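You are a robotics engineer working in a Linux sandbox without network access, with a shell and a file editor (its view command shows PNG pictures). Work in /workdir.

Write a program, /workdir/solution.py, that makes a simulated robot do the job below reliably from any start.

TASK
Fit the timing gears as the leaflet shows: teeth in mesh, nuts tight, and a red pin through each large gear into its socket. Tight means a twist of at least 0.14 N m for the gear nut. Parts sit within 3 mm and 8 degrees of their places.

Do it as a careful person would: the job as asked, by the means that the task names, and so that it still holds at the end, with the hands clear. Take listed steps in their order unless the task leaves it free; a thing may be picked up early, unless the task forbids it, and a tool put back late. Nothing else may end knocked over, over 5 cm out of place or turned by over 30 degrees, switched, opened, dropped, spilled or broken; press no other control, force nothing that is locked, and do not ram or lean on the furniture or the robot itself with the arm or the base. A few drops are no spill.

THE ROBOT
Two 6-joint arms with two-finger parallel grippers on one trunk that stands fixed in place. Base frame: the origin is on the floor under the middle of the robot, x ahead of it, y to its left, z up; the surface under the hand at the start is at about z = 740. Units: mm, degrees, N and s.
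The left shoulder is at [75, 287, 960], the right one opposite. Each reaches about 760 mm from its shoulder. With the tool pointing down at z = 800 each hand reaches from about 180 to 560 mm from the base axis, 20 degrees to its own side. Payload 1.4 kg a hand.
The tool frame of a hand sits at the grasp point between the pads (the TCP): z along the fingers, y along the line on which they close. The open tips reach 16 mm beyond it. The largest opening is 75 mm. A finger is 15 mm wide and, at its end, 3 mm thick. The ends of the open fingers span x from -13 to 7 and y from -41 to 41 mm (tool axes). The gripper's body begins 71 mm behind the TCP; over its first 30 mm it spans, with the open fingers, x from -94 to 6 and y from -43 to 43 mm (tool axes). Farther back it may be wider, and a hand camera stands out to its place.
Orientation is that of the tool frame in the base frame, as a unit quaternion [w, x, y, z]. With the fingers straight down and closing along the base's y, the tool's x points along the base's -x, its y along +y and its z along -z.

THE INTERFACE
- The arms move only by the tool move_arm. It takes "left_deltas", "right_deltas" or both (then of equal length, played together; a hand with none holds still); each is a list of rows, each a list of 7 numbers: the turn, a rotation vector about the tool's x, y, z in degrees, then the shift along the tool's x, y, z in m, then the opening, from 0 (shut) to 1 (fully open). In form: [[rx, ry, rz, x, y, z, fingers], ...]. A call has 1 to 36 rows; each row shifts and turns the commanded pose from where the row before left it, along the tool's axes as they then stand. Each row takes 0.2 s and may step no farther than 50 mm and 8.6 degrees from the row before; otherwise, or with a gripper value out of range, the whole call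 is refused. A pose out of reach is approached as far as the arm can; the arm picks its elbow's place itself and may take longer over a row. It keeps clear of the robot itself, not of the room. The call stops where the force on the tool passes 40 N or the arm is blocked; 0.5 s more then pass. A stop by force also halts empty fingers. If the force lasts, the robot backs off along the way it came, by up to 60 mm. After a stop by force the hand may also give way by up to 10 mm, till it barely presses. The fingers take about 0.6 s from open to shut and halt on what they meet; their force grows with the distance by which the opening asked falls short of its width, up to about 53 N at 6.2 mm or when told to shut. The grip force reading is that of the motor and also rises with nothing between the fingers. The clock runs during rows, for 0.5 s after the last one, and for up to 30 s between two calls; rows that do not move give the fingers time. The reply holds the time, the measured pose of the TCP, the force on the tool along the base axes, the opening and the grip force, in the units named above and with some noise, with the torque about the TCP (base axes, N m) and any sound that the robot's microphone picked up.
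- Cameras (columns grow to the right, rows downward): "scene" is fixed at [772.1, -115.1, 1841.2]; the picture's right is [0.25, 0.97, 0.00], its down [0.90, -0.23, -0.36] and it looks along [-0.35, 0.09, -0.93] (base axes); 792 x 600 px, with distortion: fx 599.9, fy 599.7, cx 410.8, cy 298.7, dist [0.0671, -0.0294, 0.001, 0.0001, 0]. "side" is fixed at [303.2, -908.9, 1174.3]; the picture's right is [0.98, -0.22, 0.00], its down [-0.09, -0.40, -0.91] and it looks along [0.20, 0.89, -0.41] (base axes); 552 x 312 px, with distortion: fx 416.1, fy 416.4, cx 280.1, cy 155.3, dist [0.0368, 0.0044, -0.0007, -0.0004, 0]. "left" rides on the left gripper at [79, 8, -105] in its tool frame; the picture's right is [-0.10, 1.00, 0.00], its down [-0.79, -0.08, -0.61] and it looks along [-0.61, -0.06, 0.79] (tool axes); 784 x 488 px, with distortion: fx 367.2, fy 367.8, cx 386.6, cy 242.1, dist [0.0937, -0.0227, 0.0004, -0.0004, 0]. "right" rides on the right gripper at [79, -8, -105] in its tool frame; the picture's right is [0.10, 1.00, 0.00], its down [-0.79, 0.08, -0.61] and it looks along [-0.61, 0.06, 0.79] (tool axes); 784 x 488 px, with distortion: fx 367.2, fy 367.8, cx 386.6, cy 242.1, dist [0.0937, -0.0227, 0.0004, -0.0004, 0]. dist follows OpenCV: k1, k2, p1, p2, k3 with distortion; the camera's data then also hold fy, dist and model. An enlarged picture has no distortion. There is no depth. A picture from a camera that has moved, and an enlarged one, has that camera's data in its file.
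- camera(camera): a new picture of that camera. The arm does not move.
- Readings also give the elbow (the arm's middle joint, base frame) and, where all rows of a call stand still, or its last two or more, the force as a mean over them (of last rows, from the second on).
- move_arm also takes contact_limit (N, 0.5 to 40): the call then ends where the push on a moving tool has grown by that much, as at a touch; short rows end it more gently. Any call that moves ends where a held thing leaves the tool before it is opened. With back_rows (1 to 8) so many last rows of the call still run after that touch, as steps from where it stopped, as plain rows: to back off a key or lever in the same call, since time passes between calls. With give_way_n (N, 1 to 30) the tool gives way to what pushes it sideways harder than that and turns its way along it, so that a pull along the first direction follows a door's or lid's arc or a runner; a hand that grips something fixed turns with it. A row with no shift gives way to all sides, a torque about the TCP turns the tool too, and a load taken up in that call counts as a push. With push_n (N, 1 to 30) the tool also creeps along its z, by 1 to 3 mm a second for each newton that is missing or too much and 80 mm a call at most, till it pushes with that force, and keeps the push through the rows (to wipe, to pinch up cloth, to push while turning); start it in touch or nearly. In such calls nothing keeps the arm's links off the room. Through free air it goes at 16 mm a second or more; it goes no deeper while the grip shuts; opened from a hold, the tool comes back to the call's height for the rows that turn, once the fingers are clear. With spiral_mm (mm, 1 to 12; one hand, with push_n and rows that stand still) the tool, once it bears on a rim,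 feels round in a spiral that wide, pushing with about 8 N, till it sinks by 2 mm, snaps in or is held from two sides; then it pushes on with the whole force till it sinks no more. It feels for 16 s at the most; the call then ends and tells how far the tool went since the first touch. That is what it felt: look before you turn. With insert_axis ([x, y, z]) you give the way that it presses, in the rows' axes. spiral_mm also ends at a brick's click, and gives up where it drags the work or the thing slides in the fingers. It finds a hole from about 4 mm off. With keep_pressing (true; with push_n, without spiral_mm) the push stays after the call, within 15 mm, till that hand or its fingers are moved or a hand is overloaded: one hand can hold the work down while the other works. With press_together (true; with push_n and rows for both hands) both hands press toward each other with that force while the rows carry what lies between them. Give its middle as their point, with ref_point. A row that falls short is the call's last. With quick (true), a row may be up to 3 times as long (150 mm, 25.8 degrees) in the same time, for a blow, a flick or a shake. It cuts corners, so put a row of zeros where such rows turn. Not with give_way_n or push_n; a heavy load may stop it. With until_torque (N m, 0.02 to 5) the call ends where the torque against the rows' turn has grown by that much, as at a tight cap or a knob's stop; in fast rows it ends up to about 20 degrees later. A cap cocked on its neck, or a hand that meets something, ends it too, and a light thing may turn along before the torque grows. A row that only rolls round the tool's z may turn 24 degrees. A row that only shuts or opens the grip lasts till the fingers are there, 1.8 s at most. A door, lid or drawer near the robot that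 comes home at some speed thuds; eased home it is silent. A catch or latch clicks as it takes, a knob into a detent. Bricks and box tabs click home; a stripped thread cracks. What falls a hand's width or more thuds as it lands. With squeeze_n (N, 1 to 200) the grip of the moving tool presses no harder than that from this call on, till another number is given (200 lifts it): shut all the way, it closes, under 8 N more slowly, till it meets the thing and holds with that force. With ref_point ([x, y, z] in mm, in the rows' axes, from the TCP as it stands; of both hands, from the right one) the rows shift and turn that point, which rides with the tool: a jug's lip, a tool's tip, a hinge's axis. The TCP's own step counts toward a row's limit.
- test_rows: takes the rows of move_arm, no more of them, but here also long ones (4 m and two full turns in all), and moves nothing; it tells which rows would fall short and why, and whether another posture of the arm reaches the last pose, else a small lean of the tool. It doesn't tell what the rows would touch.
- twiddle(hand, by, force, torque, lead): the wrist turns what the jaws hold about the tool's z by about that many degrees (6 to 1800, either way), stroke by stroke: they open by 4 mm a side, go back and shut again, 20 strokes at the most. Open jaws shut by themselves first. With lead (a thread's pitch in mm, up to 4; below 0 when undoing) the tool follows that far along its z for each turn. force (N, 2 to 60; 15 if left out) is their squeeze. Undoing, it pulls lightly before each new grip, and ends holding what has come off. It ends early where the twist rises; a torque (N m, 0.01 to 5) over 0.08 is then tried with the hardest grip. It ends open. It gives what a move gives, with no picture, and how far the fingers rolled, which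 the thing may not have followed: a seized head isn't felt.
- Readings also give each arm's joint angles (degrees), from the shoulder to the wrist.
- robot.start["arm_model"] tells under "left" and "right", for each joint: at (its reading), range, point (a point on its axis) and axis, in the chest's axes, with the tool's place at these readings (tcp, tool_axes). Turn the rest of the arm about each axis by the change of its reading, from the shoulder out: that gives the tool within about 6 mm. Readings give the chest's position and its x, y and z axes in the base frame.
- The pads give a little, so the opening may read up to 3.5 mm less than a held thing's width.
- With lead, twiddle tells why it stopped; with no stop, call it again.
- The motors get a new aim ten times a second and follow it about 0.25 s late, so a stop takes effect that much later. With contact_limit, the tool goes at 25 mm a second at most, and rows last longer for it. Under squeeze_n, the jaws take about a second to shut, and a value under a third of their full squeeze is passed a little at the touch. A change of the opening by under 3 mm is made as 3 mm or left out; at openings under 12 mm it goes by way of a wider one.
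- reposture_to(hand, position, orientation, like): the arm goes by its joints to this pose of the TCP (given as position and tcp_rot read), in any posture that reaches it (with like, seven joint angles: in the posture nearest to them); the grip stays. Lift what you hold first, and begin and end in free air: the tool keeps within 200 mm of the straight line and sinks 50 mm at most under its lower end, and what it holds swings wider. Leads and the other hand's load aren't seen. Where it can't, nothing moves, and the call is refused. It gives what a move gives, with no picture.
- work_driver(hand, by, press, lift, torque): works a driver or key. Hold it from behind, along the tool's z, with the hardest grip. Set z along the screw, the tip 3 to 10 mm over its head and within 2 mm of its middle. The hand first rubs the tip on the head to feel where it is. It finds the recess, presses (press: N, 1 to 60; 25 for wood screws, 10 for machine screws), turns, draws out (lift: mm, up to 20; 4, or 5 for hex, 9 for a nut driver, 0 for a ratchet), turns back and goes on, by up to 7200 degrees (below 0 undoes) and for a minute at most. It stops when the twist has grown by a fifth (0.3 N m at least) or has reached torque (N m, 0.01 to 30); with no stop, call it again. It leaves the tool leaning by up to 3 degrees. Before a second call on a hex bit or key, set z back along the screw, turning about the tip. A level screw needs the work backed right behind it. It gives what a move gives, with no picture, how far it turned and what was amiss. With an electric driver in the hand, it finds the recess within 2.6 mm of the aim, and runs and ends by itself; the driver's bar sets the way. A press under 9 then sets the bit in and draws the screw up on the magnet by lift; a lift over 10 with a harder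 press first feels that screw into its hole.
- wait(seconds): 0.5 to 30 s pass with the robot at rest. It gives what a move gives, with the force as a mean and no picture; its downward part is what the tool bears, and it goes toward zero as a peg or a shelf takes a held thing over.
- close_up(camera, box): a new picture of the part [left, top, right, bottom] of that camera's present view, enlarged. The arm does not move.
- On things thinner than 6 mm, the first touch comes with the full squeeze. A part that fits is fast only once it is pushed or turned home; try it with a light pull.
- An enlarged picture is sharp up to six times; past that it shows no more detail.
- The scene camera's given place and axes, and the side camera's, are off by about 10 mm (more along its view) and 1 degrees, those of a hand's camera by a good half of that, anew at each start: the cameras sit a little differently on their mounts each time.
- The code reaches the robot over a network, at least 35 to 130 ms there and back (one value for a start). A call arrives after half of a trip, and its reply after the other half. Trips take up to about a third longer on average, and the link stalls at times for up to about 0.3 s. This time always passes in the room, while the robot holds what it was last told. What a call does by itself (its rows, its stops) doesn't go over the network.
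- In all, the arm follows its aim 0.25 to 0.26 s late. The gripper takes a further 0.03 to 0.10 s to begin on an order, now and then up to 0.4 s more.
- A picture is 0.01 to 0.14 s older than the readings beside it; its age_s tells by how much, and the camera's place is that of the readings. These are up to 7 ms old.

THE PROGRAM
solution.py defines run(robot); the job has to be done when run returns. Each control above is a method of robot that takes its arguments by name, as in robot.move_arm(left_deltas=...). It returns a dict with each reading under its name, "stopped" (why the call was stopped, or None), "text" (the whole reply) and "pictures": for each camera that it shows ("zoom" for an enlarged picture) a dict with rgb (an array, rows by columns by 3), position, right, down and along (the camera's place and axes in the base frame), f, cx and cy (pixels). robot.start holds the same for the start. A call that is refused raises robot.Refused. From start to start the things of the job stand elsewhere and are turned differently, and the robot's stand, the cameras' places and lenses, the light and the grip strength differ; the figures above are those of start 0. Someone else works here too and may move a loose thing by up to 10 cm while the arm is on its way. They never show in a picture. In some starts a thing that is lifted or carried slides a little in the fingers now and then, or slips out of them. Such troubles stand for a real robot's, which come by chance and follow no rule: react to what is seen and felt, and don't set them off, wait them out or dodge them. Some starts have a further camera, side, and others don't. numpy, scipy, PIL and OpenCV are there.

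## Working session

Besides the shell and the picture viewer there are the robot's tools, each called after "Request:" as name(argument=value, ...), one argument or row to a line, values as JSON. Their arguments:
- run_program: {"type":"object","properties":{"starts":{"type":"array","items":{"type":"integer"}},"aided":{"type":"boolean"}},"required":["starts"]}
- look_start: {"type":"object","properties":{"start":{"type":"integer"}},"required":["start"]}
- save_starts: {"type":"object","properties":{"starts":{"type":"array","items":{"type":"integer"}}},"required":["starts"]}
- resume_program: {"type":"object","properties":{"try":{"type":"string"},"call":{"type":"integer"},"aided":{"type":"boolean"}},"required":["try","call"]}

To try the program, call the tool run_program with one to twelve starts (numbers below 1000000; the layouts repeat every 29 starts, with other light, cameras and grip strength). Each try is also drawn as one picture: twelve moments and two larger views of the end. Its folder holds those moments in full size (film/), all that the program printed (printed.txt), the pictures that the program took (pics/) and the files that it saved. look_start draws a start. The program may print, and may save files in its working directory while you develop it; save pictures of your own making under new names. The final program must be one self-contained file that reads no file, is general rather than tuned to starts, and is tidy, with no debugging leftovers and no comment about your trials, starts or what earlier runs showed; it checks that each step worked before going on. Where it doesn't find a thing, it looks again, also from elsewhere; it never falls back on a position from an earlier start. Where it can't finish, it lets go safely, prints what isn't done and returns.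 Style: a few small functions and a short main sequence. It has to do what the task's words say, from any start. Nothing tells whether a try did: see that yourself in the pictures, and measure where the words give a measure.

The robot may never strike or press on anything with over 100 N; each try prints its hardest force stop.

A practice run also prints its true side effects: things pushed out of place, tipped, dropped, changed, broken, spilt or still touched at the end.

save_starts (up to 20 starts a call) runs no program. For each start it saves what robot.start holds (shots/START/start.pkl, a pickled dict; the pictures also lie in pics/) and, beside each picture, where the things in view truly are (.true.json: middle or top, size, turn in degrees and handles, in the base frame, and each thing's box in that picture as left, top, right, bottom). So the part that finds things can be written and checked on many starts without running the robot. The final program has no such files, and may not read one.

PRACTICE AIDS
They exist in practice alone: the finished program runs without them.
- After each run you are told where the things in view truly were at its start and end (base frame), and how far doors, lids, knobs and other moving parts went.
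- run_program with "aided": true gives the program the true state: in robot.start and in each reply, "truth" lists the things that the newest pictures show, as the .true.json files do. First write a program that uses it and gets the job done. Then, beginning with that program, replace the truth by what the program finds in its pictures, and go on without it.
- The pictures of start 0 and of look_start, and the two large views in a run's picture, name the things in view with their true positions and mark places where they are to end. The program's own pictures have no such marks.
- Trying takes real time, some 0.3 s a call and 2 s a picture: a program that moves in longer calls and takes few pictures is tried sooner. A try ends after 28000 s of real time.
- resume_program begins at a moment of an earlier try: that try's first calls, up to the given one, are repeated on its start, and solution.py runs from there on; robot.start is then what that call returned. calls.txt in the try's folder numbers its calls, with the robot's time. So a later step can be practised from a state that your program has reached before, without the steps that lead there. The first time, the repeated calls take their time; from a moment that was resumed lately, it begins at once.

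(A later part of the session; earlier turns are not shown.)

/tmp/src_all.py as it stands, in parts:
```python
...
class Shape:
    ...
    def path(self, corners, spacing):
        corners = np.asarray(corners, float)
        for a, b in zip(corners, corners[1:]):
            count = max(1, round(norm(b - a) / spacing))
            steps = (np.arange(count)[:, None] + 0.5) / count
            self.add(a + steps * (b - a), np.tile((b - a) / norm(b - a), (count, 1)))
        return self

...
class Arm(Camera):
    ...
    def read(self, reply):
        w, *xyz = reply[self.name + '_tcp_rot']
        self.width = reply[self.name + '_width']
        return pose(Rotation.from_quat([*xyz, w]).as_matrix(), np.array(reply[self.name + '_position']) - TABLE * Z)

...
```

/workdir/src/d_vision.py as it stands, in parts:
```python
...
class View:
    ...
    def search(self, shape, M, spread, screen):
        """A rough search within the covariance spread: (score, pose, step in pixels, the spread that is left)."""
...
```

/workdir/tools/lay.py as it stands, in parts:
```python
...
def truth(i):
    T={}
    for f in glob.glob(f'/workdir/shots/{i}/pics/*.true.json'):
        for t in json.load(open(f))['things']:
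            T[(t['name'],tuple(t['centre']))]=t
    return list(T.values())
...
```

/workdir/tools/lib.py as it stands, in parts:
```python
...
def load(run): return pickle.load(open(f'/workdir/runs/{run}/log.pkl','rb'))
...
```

View /workdir/pics/a.png

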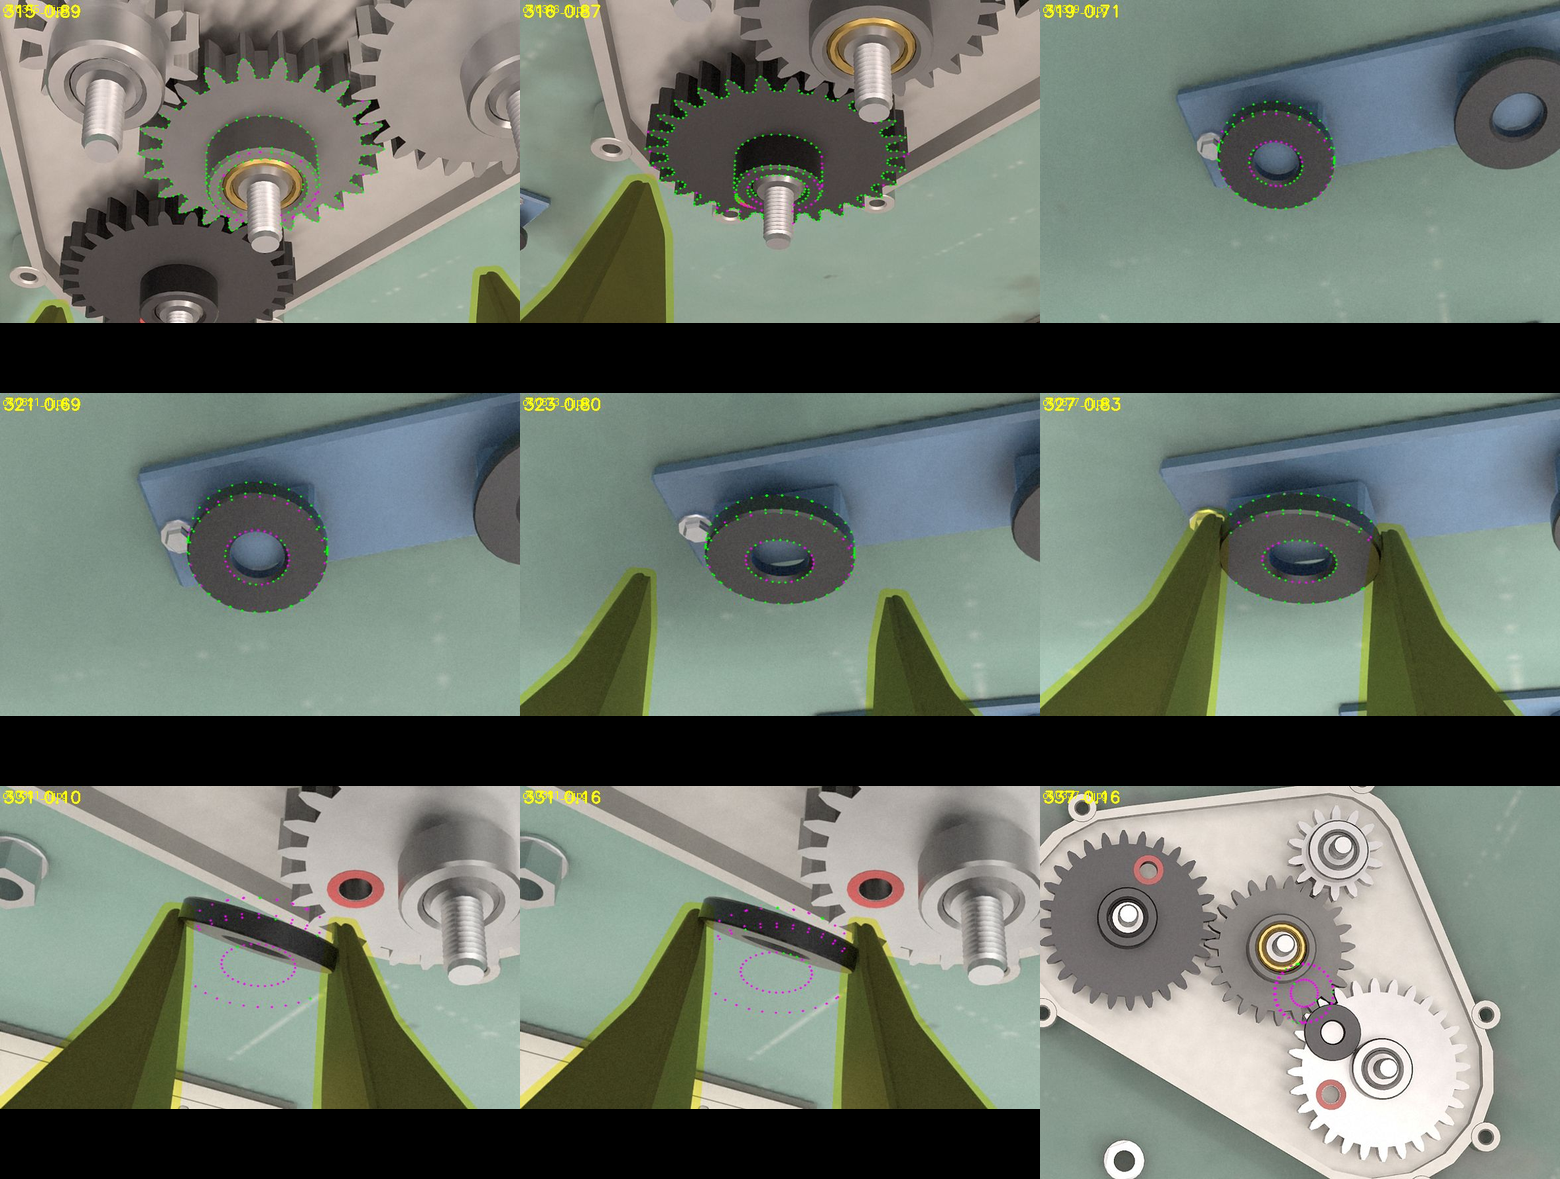

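```bash
cd /workdir && cat tools/lay.py | head -20; python3 - <<'E'
import re,glob,sys,json,pickle
import numpy as np
sys.path.insert(0,'tools')
from lay import truth
for i in range(29):
    T=truth(i)
    w=[t for t in T if 'washer' in t['name']]
    P=np.array([t['middle'] if 'middle' in t else t['top'] for t in w])
    d=P[-1]-P[0]
    print(i, np.round(np.degrees(np.arctan2(d[1],d[0]))%180), end='; ')
print()
for f in sorted(glob.glob('runs/023_start*/log.txt')):
    L=open(f).read().split('\n'); step=None; pick=None
    log=pickle.load(open(f.replace('log.txt','log.pkl'),'rb'))[1]
    for k,l in enumerate(L):
        if '=====' in l: step=l
        if 'plan_move' in l: pick=re.search(r'pick \((.*?)\)',l).group(1)
        if 'grasp_part' in l and step and 'washer' in step:
            n=int(l[1:].split()[0]); r=log[n][3]; arm='left' if 'left_deltas' in log[n][2] else 'right'
            held=next(x for x in L[k+1:] if 'held' in x or 'TROUBLE' in x)
            print(f[5:16],pick,l.split('grasp_part')[1][:45],'|',held.split(']',1)[1].strip()[:70], r[arm+'_wrist_force'])
E
```

```text
import json,glob,pickle,numpy as np
def truth(i):
    T={}
    for f in glob.glob(f'/workdir/shots/{i}/pics/*.true.json'):
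        for t in json.load(open(f))['things']:
            T[(t['name'],tuple(t['centre']))]=t
    return list(T.values())
if __name__=='__main__':
  for i in range(29):
    s=pickle.load(open(f'/workdir/shots/{i}/start.pkl','rb'))
    T=truth(i)
    print(i,'n',len(T),list(s['pictures']),'L',s['left_position'],'R',s['right_position'],'chest',s['chest position'], 'scene',s['pictures']['scene']['position'],s['pictures']['scene']['f'],s['pictures']['scene']['rgb'].shape,s['pictures']['left']['rgb'].shape,s['pictures']['left']['f'])
    T.sort(key=lambda t:t['name'])
    print('    ',' '.join(f"{t['name'].split()[0 if t['name'].endswith('gear') else 1]}({t['centre'][0]:.0f},{t['centre'][1]:.0f}"+(f",z{t['centre'][2]:.0f},yaw{t['yaw']:.0f},{t['size']})" if 'case' in t['name'] else (f",z{t['centre'][2]:.0f})" if 'pin' in t['name'] else ')')) for t in T))Traceback (most recent call last):
  File "<stdin>", line 8, in <module>
KeyError: 'top'
```

```bash
cd /workdir && python3 - <<'E'
import re,glob,sys,json,pickle
import numpy as np
sys.path.insert(0,'tools')
from lay import truth
for i in range(29):
    T=truth(i)
    w=[t for t in T if 'washer' in t['name']]
    P=np.array([t['centre'] for t in w])
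    d=P[-1]-P[0]
    print(i, np.round(np.degrees(np.arctan2(d[1],d[0]))%180), end='; ')
print()
for f in sorted(glob.glob('runs/023_start*/log.txt')):
    L=open(f).read().split('\n'); step=None; pick=None
    log=pickle.load(open(f.replace('log.txt','log.pkl'),'rb'))[1]
    for k,l in enumerate(L):
        if '=====' in l: step=l
        if 'plan_move' in l and 'pick (' in l: pick=re.search(r'pick \((.*?)\)',l).group(1)
        if 'grasp_part' in l and 'width' in l and step and 'washer' in step:
            n=int(l[1:].split()[0]); r=log[n][3]; arm='left' if 'left_deltas' in log[n][2] else 'right'
            held=next(x for x in L[k+1:] if 'held' in x or 'TROUBLE' in x)
            print(f[5:16],pick,l.split('grasp_part')[1][:38],'|',held.split(']',1)[1].strip()[:70])
E
```

```text
0 90.0; 1 90.0; 2 90.0; 3 90.0; 4 90.0; 5 90.0; 6 90.0; 7 90.0; 8 90.0; 9 90.0; 10 90.0; 11 90.0; 12 90.0; 13 90.0; 14 90.0; 15 90.0; 16 90.0; 17 90.0; 18 89.0; 19 90.0; 20 90.0; 21 90.0; 22 90.0; 23 90.0; 24 90.0; 25 90.0; 26 90.0; 27 90.0; 28 90.0; 
023_start1/ 494.2 -336.1 24.5 y0.0 t145.2  width 26.6 off [2.41 0.07 0.74 0.02 0 | held 0.77 moved [-1.89 -0.01 -0.74  0.04 -0.28 -0.03]
023_start1/ 496.2 -221.4 24.6 y10.0 t156.2  width 26.6 off [-0.06 -0.17  0.49 -0. | held 0.88 moved [ 0.01  0.07  0.2   0.03 -0.22 -0.01]
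023_start1/ 496.6 -277.6 25.2 y-0.0 t156.1  width 26.6 off [ 0.23  0.53  0.17 -0. | held 0.89 moved [ 0.03  0.06  0.15  0.18 -0.31 -0.08]
023_start1/ 496.9 -388.3 23.9 y-10.0 t164.0  width 26.6 off [ 0.28 -0.91  0.12  0. | held 0.80 moved [-0.08  0.05  0.62  0.12 -0.18 -0.04]
023_start18 450.4 -240.2 22.5 y-10.0 t136.3  width 26.0 off [ 0.58 -0.49  0.08  0. | held 0.74 moved [-1.39 -0.11 -0.04 -0.1  -0.51  0.1 ]
023_start18 454.4 -188.3 23.6 y50.0 t150.4  width 26.2 off [-0.39  0.73  0.49 -0. | held 0.82 moved [-0.61  0.03  0.04  0.06 -0.44 -0.03]
023_start18 452.4 -293.9 23.6 y10.0 t156.4  width 26.0 off [-0.48 -2.06 -0.66  0. | held 0.84 moved [-0.24 -0.    0.5  -0.76 -0.44  0.34]
023_start18 460.2 -142.8 22.9 y-61.4 t172.4  width 26.7 off [-1.15  0.19  0.95  0. | held 0.81 moved [ 1.71  0.05 -0.83  0.35 -0.07 -0.15]
023_start2/ 516.8 -490.2 26.8 y-20.0 t155.9  width 27.2 off [-0.2  -0.27  1.69 -0. | held 0.83 moved [ 0.43  0.1  -0.28  0.11 -0.73 -0.05]
023_start2/ 517.0 -320.8 26.1 y-20.0 t155.8  width 27.2 off [ 0.62  0.49  0.49 -0. | held 0.87 moved [-0.8   0.08  0.04  0.24 -0.41 -0.11]
023_start20 463.9 -319.5 25.5 y-10.0 t163.9  width 26.3 off [-0.01  0.3   0.3   0. | held 0.73 moved [-0.16  0.02 -0.11 -0.2  -0.13  0.06]
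023_start20 465.8 -375.0 25.8 y-20.0 t171.8  width 27.4 off [ 0.69  0.17  0.15 -0. | held 0.69 moved [-0.44 -0.    1.07 -0.14 -0.51  0.02]
023_start20 464.5 -487.8 26.2 y-30.0 t171.8  width 27.4 off [-0.25 -0.21 -0.08  0. | held 0.72 moved [-0.33  0.02  0.13  0.02  0.04 -0.  ]
023_start3/ 428.0 -434.3 26.5 y-10.0 t163.9  width 26.6 off [-1.29 -0.64 -0.02  0. | held 0.83 moved [ 1.2   0.05  0.24 -0.12 -0.35  0.03]
023_start3/ 430.0 -490.4 26.1 y-30.0 t171.6  width 27.4 off [ 0.44  0.32 -0.32 -0. | held 0.67 moved [-0.22  0.01  0.11  0.07 -0.08 -0.01]
023_start3/ 429.4 -377.5 25.6 y-10.0 t171.9  width 26.6 off [-0.96  0.25  0.1  -0. | held 0.64 moved [ 0.73  0.01  0.12 -0.01 -0.34  0.  ]
023_start3/ 429.0 -320.3 25.4 y-0.0 t171.8  width 26.6 off [-0.38  0.17 -0.72  0. | held 0.68 moved [ 0.21 -0.01  0.39  0.26 -0.25 -0.04]
023_start6/ 422.7 -349.9 25.2 y0.0 t156.3  width 26.7 off [ 0.46 -0.13 -0.78  0. | held 0.82 moved [-0.74  0.03  1.12 -0.16 -0.14  0.07]
023_start6/ 424.5 -292.5 24.4 y10.0 t164.4  width 26.4 off [ 0.2   0.04  1.06  0. | held 0.81 moved [-0.66  0.01 -0.47 -0.12 -0.48  0.03]
023_start6/ 427.1 -177.4 24.3 y40.0 t172.2  width 26.7 off [ 0.01  0.59 -0.08 -0. | held 0.69 moved [-0.04  0.02  0.2  -0.02 -0.43  0.  ]
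023_start6/ 425.3 -228.9 24.5 y20.0 t172.2  width 27.3 off [-0.11 -3.43  0.13  0. | held 0.70 moved [-0.84 -0.04 -0.42 -0.95 -0.28  0.13]
023_start8/ 464.2 -310.7 25.4 y0.0 t163.8  width 26.6 off [ 0.36 -1.46  1.4   0. | held 0.79 moved [-0.06  0.06 -1.04 -0.38 -0.39  0.11]
023_start8/ 467.6 -473.6 26.8 y-30.0 t163.9  width 26.6 off [-0.18 -3.46 -0.55  0. | held 0.78 moved [ 0.45  0.03  0.39 -0.9  -0.28  0.26]
023_start8/ 465.0 -426.9 26.4 y-20.0 t164.0  width 27.2 off [-0.76  0.25  0.09 -0. | held 0.78 moved [ 1.69  0.06  1.11  0.05 -0.68 -0.02]
023_start8/ 466.4 -370.8 25.9 y-10.0 t172.1  width 26.6 off [ 0.29  0.05  0.9   0. | held 0.68 moved [ 0.04  0.07 -0.33  0.02 -0.36 -0.  ]
```

```bash
cd /workdir && grep -n "!!\|FAILED\|=====" runs/023_start26/log.txt | cut -c1-330 | head -30; cat dev/body.py | head -40; cat tools/plan_test.py
```

```text
1:[0 t0]  ===== 0 get_ready real 0 cpu 0
39:[51 t58]  ===== 1 fit_bush real 92 cpu 9
69:[82 t93]  ===== 2 fit_gear cam real 147 cpu 11
102:[119 t127]  ===== 3 fit_gear idler real 203 cpu 13
181:[192 t200]  ===== 4 fit_gear pump real 379 cpu 18
184:[194 t210]   !! right hand out of reach, approached as far as the arm can: row 11 (row 11: the arm would meet the robot's body; short by 18.0 mm and 6.0 degrees)
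185:[195 t210]   !! right hand out of reach, approached as far as the arm can: row 2 (row 2: the arm would meet the robot's body; short by 10.0 mm and 4.0 degrees)
186:[196 t211]   !! right hand out of reach, approached as far as the arm can: row 1 (row 1: the arm would meet the robot's body; short by 18.0 mm and 7.0 degrees)
188:[196 t211]  FAILED the arm is held up
207:[218 t221]   !! right hand out of reach, approached as far as the arm can: row 11 (row 11: the arm would meet the robot's body; short by 8.0 mm and 3.0 degrees)
208:[219 t222]   !! right hand out of reach, approached as far as the arm can: row 2 (row 2: the arm would meet the robot's body; short by 18.0 mm and 6.0 degrees)
209:[220 t222]   !! right hand out of reach, approached as far as the arm can: row 1 (row 1: the arm would meet the robot's body; short by 18.0 mm and 6.0 degrees)
211:[220 t222]  FAILED the arm is held up
230:[242 t232]   !! right hand out of reach, approached as far as the arm can: row 11 (row 11: the arm would meet the robot's body; short by 11.0 mm and 4.0 degrees)
231:[243 t233]   !! right hand out of reach, approached as far as the arm can: row 2 (row 2: the arm would meet the robot's body; short by 18.0 mm and 6.0 degrees)
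232:[244 t234]   !! right hand out of reach, approached as far as the arm can: row 2 (row 2: the arm would meet the robot's body; short by 18.0 mm and 6.0 degrees)
234:[244 t234]  FAILED the arm is held up
253:[266 t243]   !! right hand out of reach, approached as far as the arm can: row 11 (row 11: the arm would meet the robot's body; short by 17.0 mm and 6.0 degrees)
254:[267 t244]   !! right hand out of reach, approached as far as the arm can: row 1 (row 1: the arm would meet the robot's body; short by 18.0 mm and 6.0 degrees)
255:[268 t245]   !! right hand out of reach, approached as far as the arm can: row 1 (row 1: the arm would meet the robot's body; short by 19.0 mm and 6.0 degrees)
257:[268 t245]  FAILED the arm is held up
276:[290 t255]   !! right hand out of reach, approached as far as the arm can: row 11 (row 11: the arm would meet the robot's body; short by 6.0 mm and 2.0 degrees)
277:[291 t256]   !! right hand out of reach, approached as far as the arm can: row 1 (row 1: the arm would meet the robot's body; short by 19.0 mm and 6.0 degrees)
278:[292 t256]   !! right hand out of reach, approached as far as the arm can: row 1 (row 1: the arm would meet the robot's body; short by 19.0 mm and 6.0 degrees)
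280:[292 t256]  FAILED the arm is held up
299:[314 t266]   !! right hand out of reach, approached as far as the arm can: row 12 (row 12: the arm would meet the robot's body; short by 17.0 mm and 5.0 degrees)
300:[315 t267]   !! right hand out of reach, approached as far as the arm can: row 2 (row 2: the arm would meet the robot's body; short by 18.0 mm and 6.0 degrees)
301:[316 t268]   !! right hand out of reach, approached as far as the arm can: row 1 (row 1: the arm would meet the robot's body; short by 3.0 mm and 1.0 degrees)
303:[316 t268]  FAILED the arm is held up

import pickle,time
def run(robot):
    b=Bench(robot); L,R=b.arms
    park(R); park(L); swing(L,np.array([0,10,95,60,90,0.]))
    rng=np.random.default_rng(0); out=[]; t0=time.time()
    while len(out)<1500 and time.time()-t0<1500:
        r,be,z,p,dy=rng.uniform(130,330),rng.uniform(-85,75),rng.choice([5,20,50,100,150,220]),rng.uniform(-40,45),rng.choice([0,rng.uniform(-110,110)])
        T=shift([*(L.root+polar(r,be))[:2],z])@grasp_pose(0,be+dy,p); q=L.solve(T)
        if (np.minimum(q-LIMITS[0],LIMITS[1]-q)<2).any(): continue
        s=twist(inv(L.order)@T); rep=robot.test_rows(left_deltas=[[*map(float,s[3:]),*map(float,s[:3]/1000),0.6]])
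        out.append((r,be,z,p,dy,q,T,rep['text']))
        if len(out)<4: print(rep['text'])
    pickle.dump(out,open('body.pkl','wb')); print(len(out),time.time()-t0)
from lib import *
NAMES={'cam':LARGE,'pump':LARGE,'idler':IDLER,'crank':CRANK,'bush':BUSH,'washer':WASHER,'nut':NUT,'pin':PIN}
class R: pass
def bench_of(i):
    r=R(); r.start=pickle.load(open(f'/workdir/shots/{i}/start.pkl','rb')); b=Bench(r); T=truth(i)
    for t in T:
        n=t['name'].split(); n=n[0] if n[1]=='gear' else n[1]; c=np.array(t['centre'])-[0,0,740]
        if n=='case': b.case=shift([c[0]+4.9,c[1]-1.9,0]); continue
        P=upright([*c[:2],t['foot_top_z'][0]-740],t['yaw']+30*(n=='nut'))
        if n=='washer': P=shift([*c[:2],12]) if t['tilt']<10 else about(c,rot(X,-31))@shift(c-2*Z)
        if n=='pin' and t['tilt']>60: P=upright(c,t['yaw'])@pose(rot(Y,90),-26*X)
        p=Part(NAMES[n],P); p.shade=n=='cam'; b.loose.append(p)
    if b.case is None:
        w=[p.T for p in b.loose if p.kind is WASHER]; b.case=shift([w[0][0,3]+15,max(t[1,3] for t in w)+216,0])
    P=np.array([(x,y) for x in range(int(b.case[0,3])-190,int(b.case[0,3])+150,48) for y in range(-600,600,48)],float)
    b.places=np.c_[P,np.minimum(gap(P,b.rings()+b.tray()),P[:,0]-b.case[0,3]+235)]
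    return b
def go(b,kind,key,goals):
    p=max((p for p in b.loose if p.kind is kind),key=lambda p:p.shade); out=''
    if tilt_of(p.T)>60:
        for k in range(4):
            arm,g,goal,direct=plan_move(b,p,resting_poses(b,p,np.eye(4))); out+='%s%d/%d^'%(arm.name[0],round(180-tilt_of(p.T@g)),round(180-tilt_of(goal@g))); p.T=goal
            if direct: break
    for k in range(4):
        try: arm,g,goal,direct=plan_move(b,p,goals)
        except Trouble: out+='FAIL'; goal=goals[0]; break
        out+='%s%d'%(arm.name[0],round(180-tilt_of(p.T@g)))+('' if direct else '>')
        p.T=goal
        if direct: break
    p.T=goal; b.loose.remove(p); b.fitted[key]=p; return out,p
if __name__=='__main__':
  for i in map(int,sys.argv[1:]):
    b=bench_of(i); t=time.time(); o=[go(b,BUSH,'b',b.seats((0,0),BOSS))[0]]
    for s,y in (('cam',[66.3]),('idler',np.arange(23)*360/23),('pump',[-72.7]),('crank',np.arange(14)*360/14)): o.append(go(b,GEARS[s],s,b.seats(STUDS[s],BOSS,y))[0])
    o.append('|')
    for s in STUDS: x,p=go(b,WASHER,'w'+s,b.seats(STUDS[s],47.5)); p.T[2,3]=42.1; o.append(x)
    o.append('|')
    for s in STUDS:
        x,p=go(b,NUT,'n'+s,b.seats(STUDS[s],55.5)); a,pi,f,l=plan_strokes(b,p); p.T[2,3]=46.2; o.append(x+'(%s%d/%d)'%(a.name[0],pi,round(f-l)))
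    o.append('|')
    for s in SOCKETS: o.append(go(b,PIN,'p'+s,b.seats(SOCKETS[s],8.1))[0])
    v=[vantage(b,a,b.case[:3,3]+20*Z,*k) for a in b.arms for k in ((35,15,150),(-35,15,130),(0,30,100),(0,5,100))]
    print(i,' '.join(o),[None if T is None else round(180-tilt_of(T)) for T in v],round(time.time()-t),flush=True)
```

```bash
cd /workdir && for r in 1 3 8 18; do echo start $r; grep -A1 "plan_strokes\|stroke (.* True" runs/023_start$r/log.txt | grep "stroke" | cut -c1-110; done | head -90; grep -c . runs/023_start1/log.txt; grep "stroke" runs/023_start3/log.txt | head -24 | cut -c1-120
```

```text
start 1
[442 t499]  plan_strokes (left 30 34.44 -85.56)
[554 t735]  stroke (57.35 True) (7.5, 0.3) z 46.4 tip [ 0.47 -0.62  6.  ]
[561 t745]  stroke (8.10 True) (2.5, 0.5) z 46.5 tip [-0.55  0.82 10.3 ]
[591 t781]  plan_strokes (right 30 93.05 -26.95)
[702 t1004]  stroke (10.36 True) (7.5, 0.3) z 46.4 tip [-0.49  3.55 13.29]
[709 t1014]  stroke (37.78 True) (2.5, 0.5) z 46.3 tip [ 5.6  17.53 15.15]
[716 t1021]  stroke (1.38 True) (2.5, 0.5) z 46.4 tip [-0.13  4.92  8.3 ]
[751 t1055]  plan_strokes (right 25 85.02 -34.98)
[857 t1269]  stroke (117.66 True) (7.5, 0.3) z 46.3 tip [ 1.8  -3.56  7.37]
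[864 t1278]  stroke (4.49 True) (2.5, 0.5) z 46.4 tip [-1.59 -1.71  7.01]
[912 t1323]  plan_strokes (right 15 96.55 -23.45)
[1018 t1537]  stroke (118.14 True) (7.5, 0.3) z 46.4 tip [0.76 2.05 5.81]
[1025 t1547]  stroke (3.94 True) (2.5, 0.5) z 46.4 tip [1.11 4.48 5.6 ]
start 3
[427 t476]  plan_strokes (right 5 123.52 -56.48)
[504 t670]  stroke (37.61 True) (7.5, 0.3) z 47.0 tip [-0.05  0.22  7.59]
[511 t679]  stroke (11.69 True) (2.5, 0.5) z 46.7 tip [0.11 0.86 9.52]
[556 t725]  plan_strokes (right 0 117.34 -62.66)
[633 t918]  stroke (30.26 True) (7.5, 0.3) z 46.7 tip [-0.77 -1.18  4.82]
[640 t925]  stroke (3.09 True) (2.5, 0.5) z 46.9 tip [0.83 2.95 6.06]
[669 t952]  plan_strokes (right 0 107.14 -72.86)
[746 t1144]  stroke (29.52 True) (7.5, 0.3) z 46.5 tip [-0.49 -0.23  3.71]
[753 t1152]  stroke (2.99 True) (2.5, 0.5) z 47.1 tip [3.38 3.07 5.47]
[780 t1175]  plan_strokes (right 0 121.07 -58.93)
[857 t1368]  stroke (34.12 True) (7.5, 0.3) z 46.3 tip [-2.27 -1.52  1.86]
[864 t1374]  stroke (2.73 True) (2.5, 0.5) z 46.6 tip [-0.26 -0.17  5.88]
start 8
[403 t432]  plan_strokes (right 20 91.64 -28.36)
[514 t652]  stroke (6.54 True) (7.5, 0.3) z 46.6 tip [-1.26  0.42  4.22]
[521 t667]  stroke (74.24 True) (2.5, 0.5) z 46.1 tip [-22.24  -6.08  -4.08]
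[528 t675]  stroke (2.85 True) (2.5, 0.5) z 46.4 tip [-3.15 -2.65  1.57]
[582 t734]  plan_strokes (right 5 115.75 -64.25)
[659 t926]  stroke (26.33 True) (7.5, 0.3) z 46.9 tip [-0.98 -0.54  3.45]
[666 t934]  stroke (6.72 True) (2.5, 0.5) z 46.6 tip [0.92 0.39 5.98]
[693 t956]  plan_strokes (right 5 106.34 -73.66)
[770 t1145]  stroke (29.79 True) (7.5, 0.3) z 46.5 tip [-0.09  0.21  4.33]
[777 t1152]  stroke (2.66 True) (2.5, 0.5) z 46.8 tip [1.59 0.99 6.52]
[804 t1175]  plan_strokes (right 0 119.02 -60.98)
[881 t1365]  stroke (32.11 True) (7.5, 0.3) z 46.4 tip [-3.98 -2.64  2.33]
[894 t1375]  stroke (2.78 True) (7.5, 0.3) z 46.5 tip [-1.93 -1.46  4.33]
[901 t1382]  stroke (2.83 True) (2.5, 0.5) z 46.5 tip [-2.38 -1.82  2.74]
start 18
[478 t517]  plan_strokes (left 0 72.44 -107.56)
[555 t707]  stroke (25.63 True) (7.5, 0.3) z 46.9 tip [0.31 0.56 3.53]
[562 t714]  stroke (4.35 True) (2.5, 0.5) z 46.5 tip [-7.05 -8.24  4.05]
[599 t759]  plan_strokes (left 0 63.01 -116.99)
[677 t962]  stroke (42.36 True) (7.5, 0.3) z 46.7 tip [-3.71 -4.75  1.82]
[684 t968]  stroke (1.31 True) (2.5, 0.5) z 46.5 tip [-13.27  -7.13   1.41]
[719 t1002]  plan_strokes (left 20 27.25 -92.75)
[830 t1226]  stroke (15.98 True) (7.5, 0.3) z 46.6 tip [-2.66  1.08  3.91]
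[837 t1237]  stroke (42.51 True) (2.5, 0.5) z 46.4 tip [-21.25   9.73  -1.82]
[844 t1245]  stroke (6.58 True) (2.5, 0.5) z 46.4 tip [-5.86  1.28  2.9 ]
[881 t1284]  plan_strokes (left 0 59.60 -120.40)
[959 t1484]  stroke (13.09 True) (7.5, 0.3) z 46.4 tip [ 0.72 -4.12  3.69]
[966 t1491]  stroke (3.59 True) (2.5, 0.5) z 46.3 tip [-4.02 -7.29  4.  ]
758
[427 t476]  plan_strokes (right 5 123.52 -56.48)
[436 t492]  stroke (151.82 False) (7.5, 0.3) z 55.2 tip [-2.05  1.05  3.19]
[443 t508]  stroke (180.25 False) (7.5, 0.3) z 54.4 tip [-1.23  1.36  2.81]
[448 t523]  stroke (180.49 False) (7.5, 0.3) z 53.7 tip [-1.82  1.43  3.96]
[453 t538]  stroke (179.82 False) (7.5, 0.3) z 52.9 tip [-2.01  0.63  2.14]
[460 t553]  stroke (179.38 False) (7.5, 0.3) z 52.2 tip [-2.08  2.03  3.39]
[465 t568]  stroke (180.29 False) (7.5, 0.3) z 51.5 tip [-1.31  1.57  2.58]
[470 t583]  stroke (179.87 False) (7.5, 0.3) z 50.7 tip [-1.99  2.1   3.12]
[477 t599]  stroke (180.48 False) (7.5, 0.3) z 50.1 tip [-0.88  0.65  3.27]
[482 t614]  stroke (179.88 False) (7.5, 0.3) z 49.4 tip [-1.89  2.42  3.  ]
[487 t628]  stroke (179.93 False) (7.5, 0.3) z 48.6 tip [-1.68  1.2   4.02]
[494 t644]  stroke (179.85 False) (7.5, 0.3) z 47.9 tip [-1.67  1.47  3.3 ]
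[499 t659]  stroke (180.04 False) (7.5, 0.3) z 47.1 tip [-2.73  0.53  3.48]
[504 t670]  stroke (37.61 True) (7.5, 0.3) z 47.0 tip [-0.05  0.22  7.59]
[511 t679]  stroke (11.69 True) (2.5, 0.5) z 46.7 tip [0.11 0.86 9.52]
[556 t725]  plan_strokes (right 0 117.34 -62.66)
[565 t741]  stroke (157.90 False) (7.5, 0.3) z 55.5 tip [-0.72 -0.42  2.71]
[572 t756]  stroke (179.46 False) (7.5, 0.3) z 54.3 tip [-2.09  2.22  1.7 ]
[577 t772]  stroke (179.93 False) (7.5, 0.3) z 53.6 tip [-1.92  1.52  2.22]
[582 t786]  stroke (180.16 False) (7.5, 0.3) z 52.8 tip [-1.45  1.13  1.45]
[589 t802]  stroke (179.12 False) (7.5, 0.3) z 52.0 tip [-2.25  1.41  1.18]
[594 t816]  stroke (179.75 False) (7.5, 0.3) z 51.3 tip [-2.35  1.26  1.57]
[599 t832]  stroke (180.00 False) (7.5, 0.3) z 50.5 tip [-2.59  1.02  0.88]
[606 t847]  stroke (179.82 False) (7.5, 0.3) z 49.9 tip [-2.7   1.15  1.31]
```

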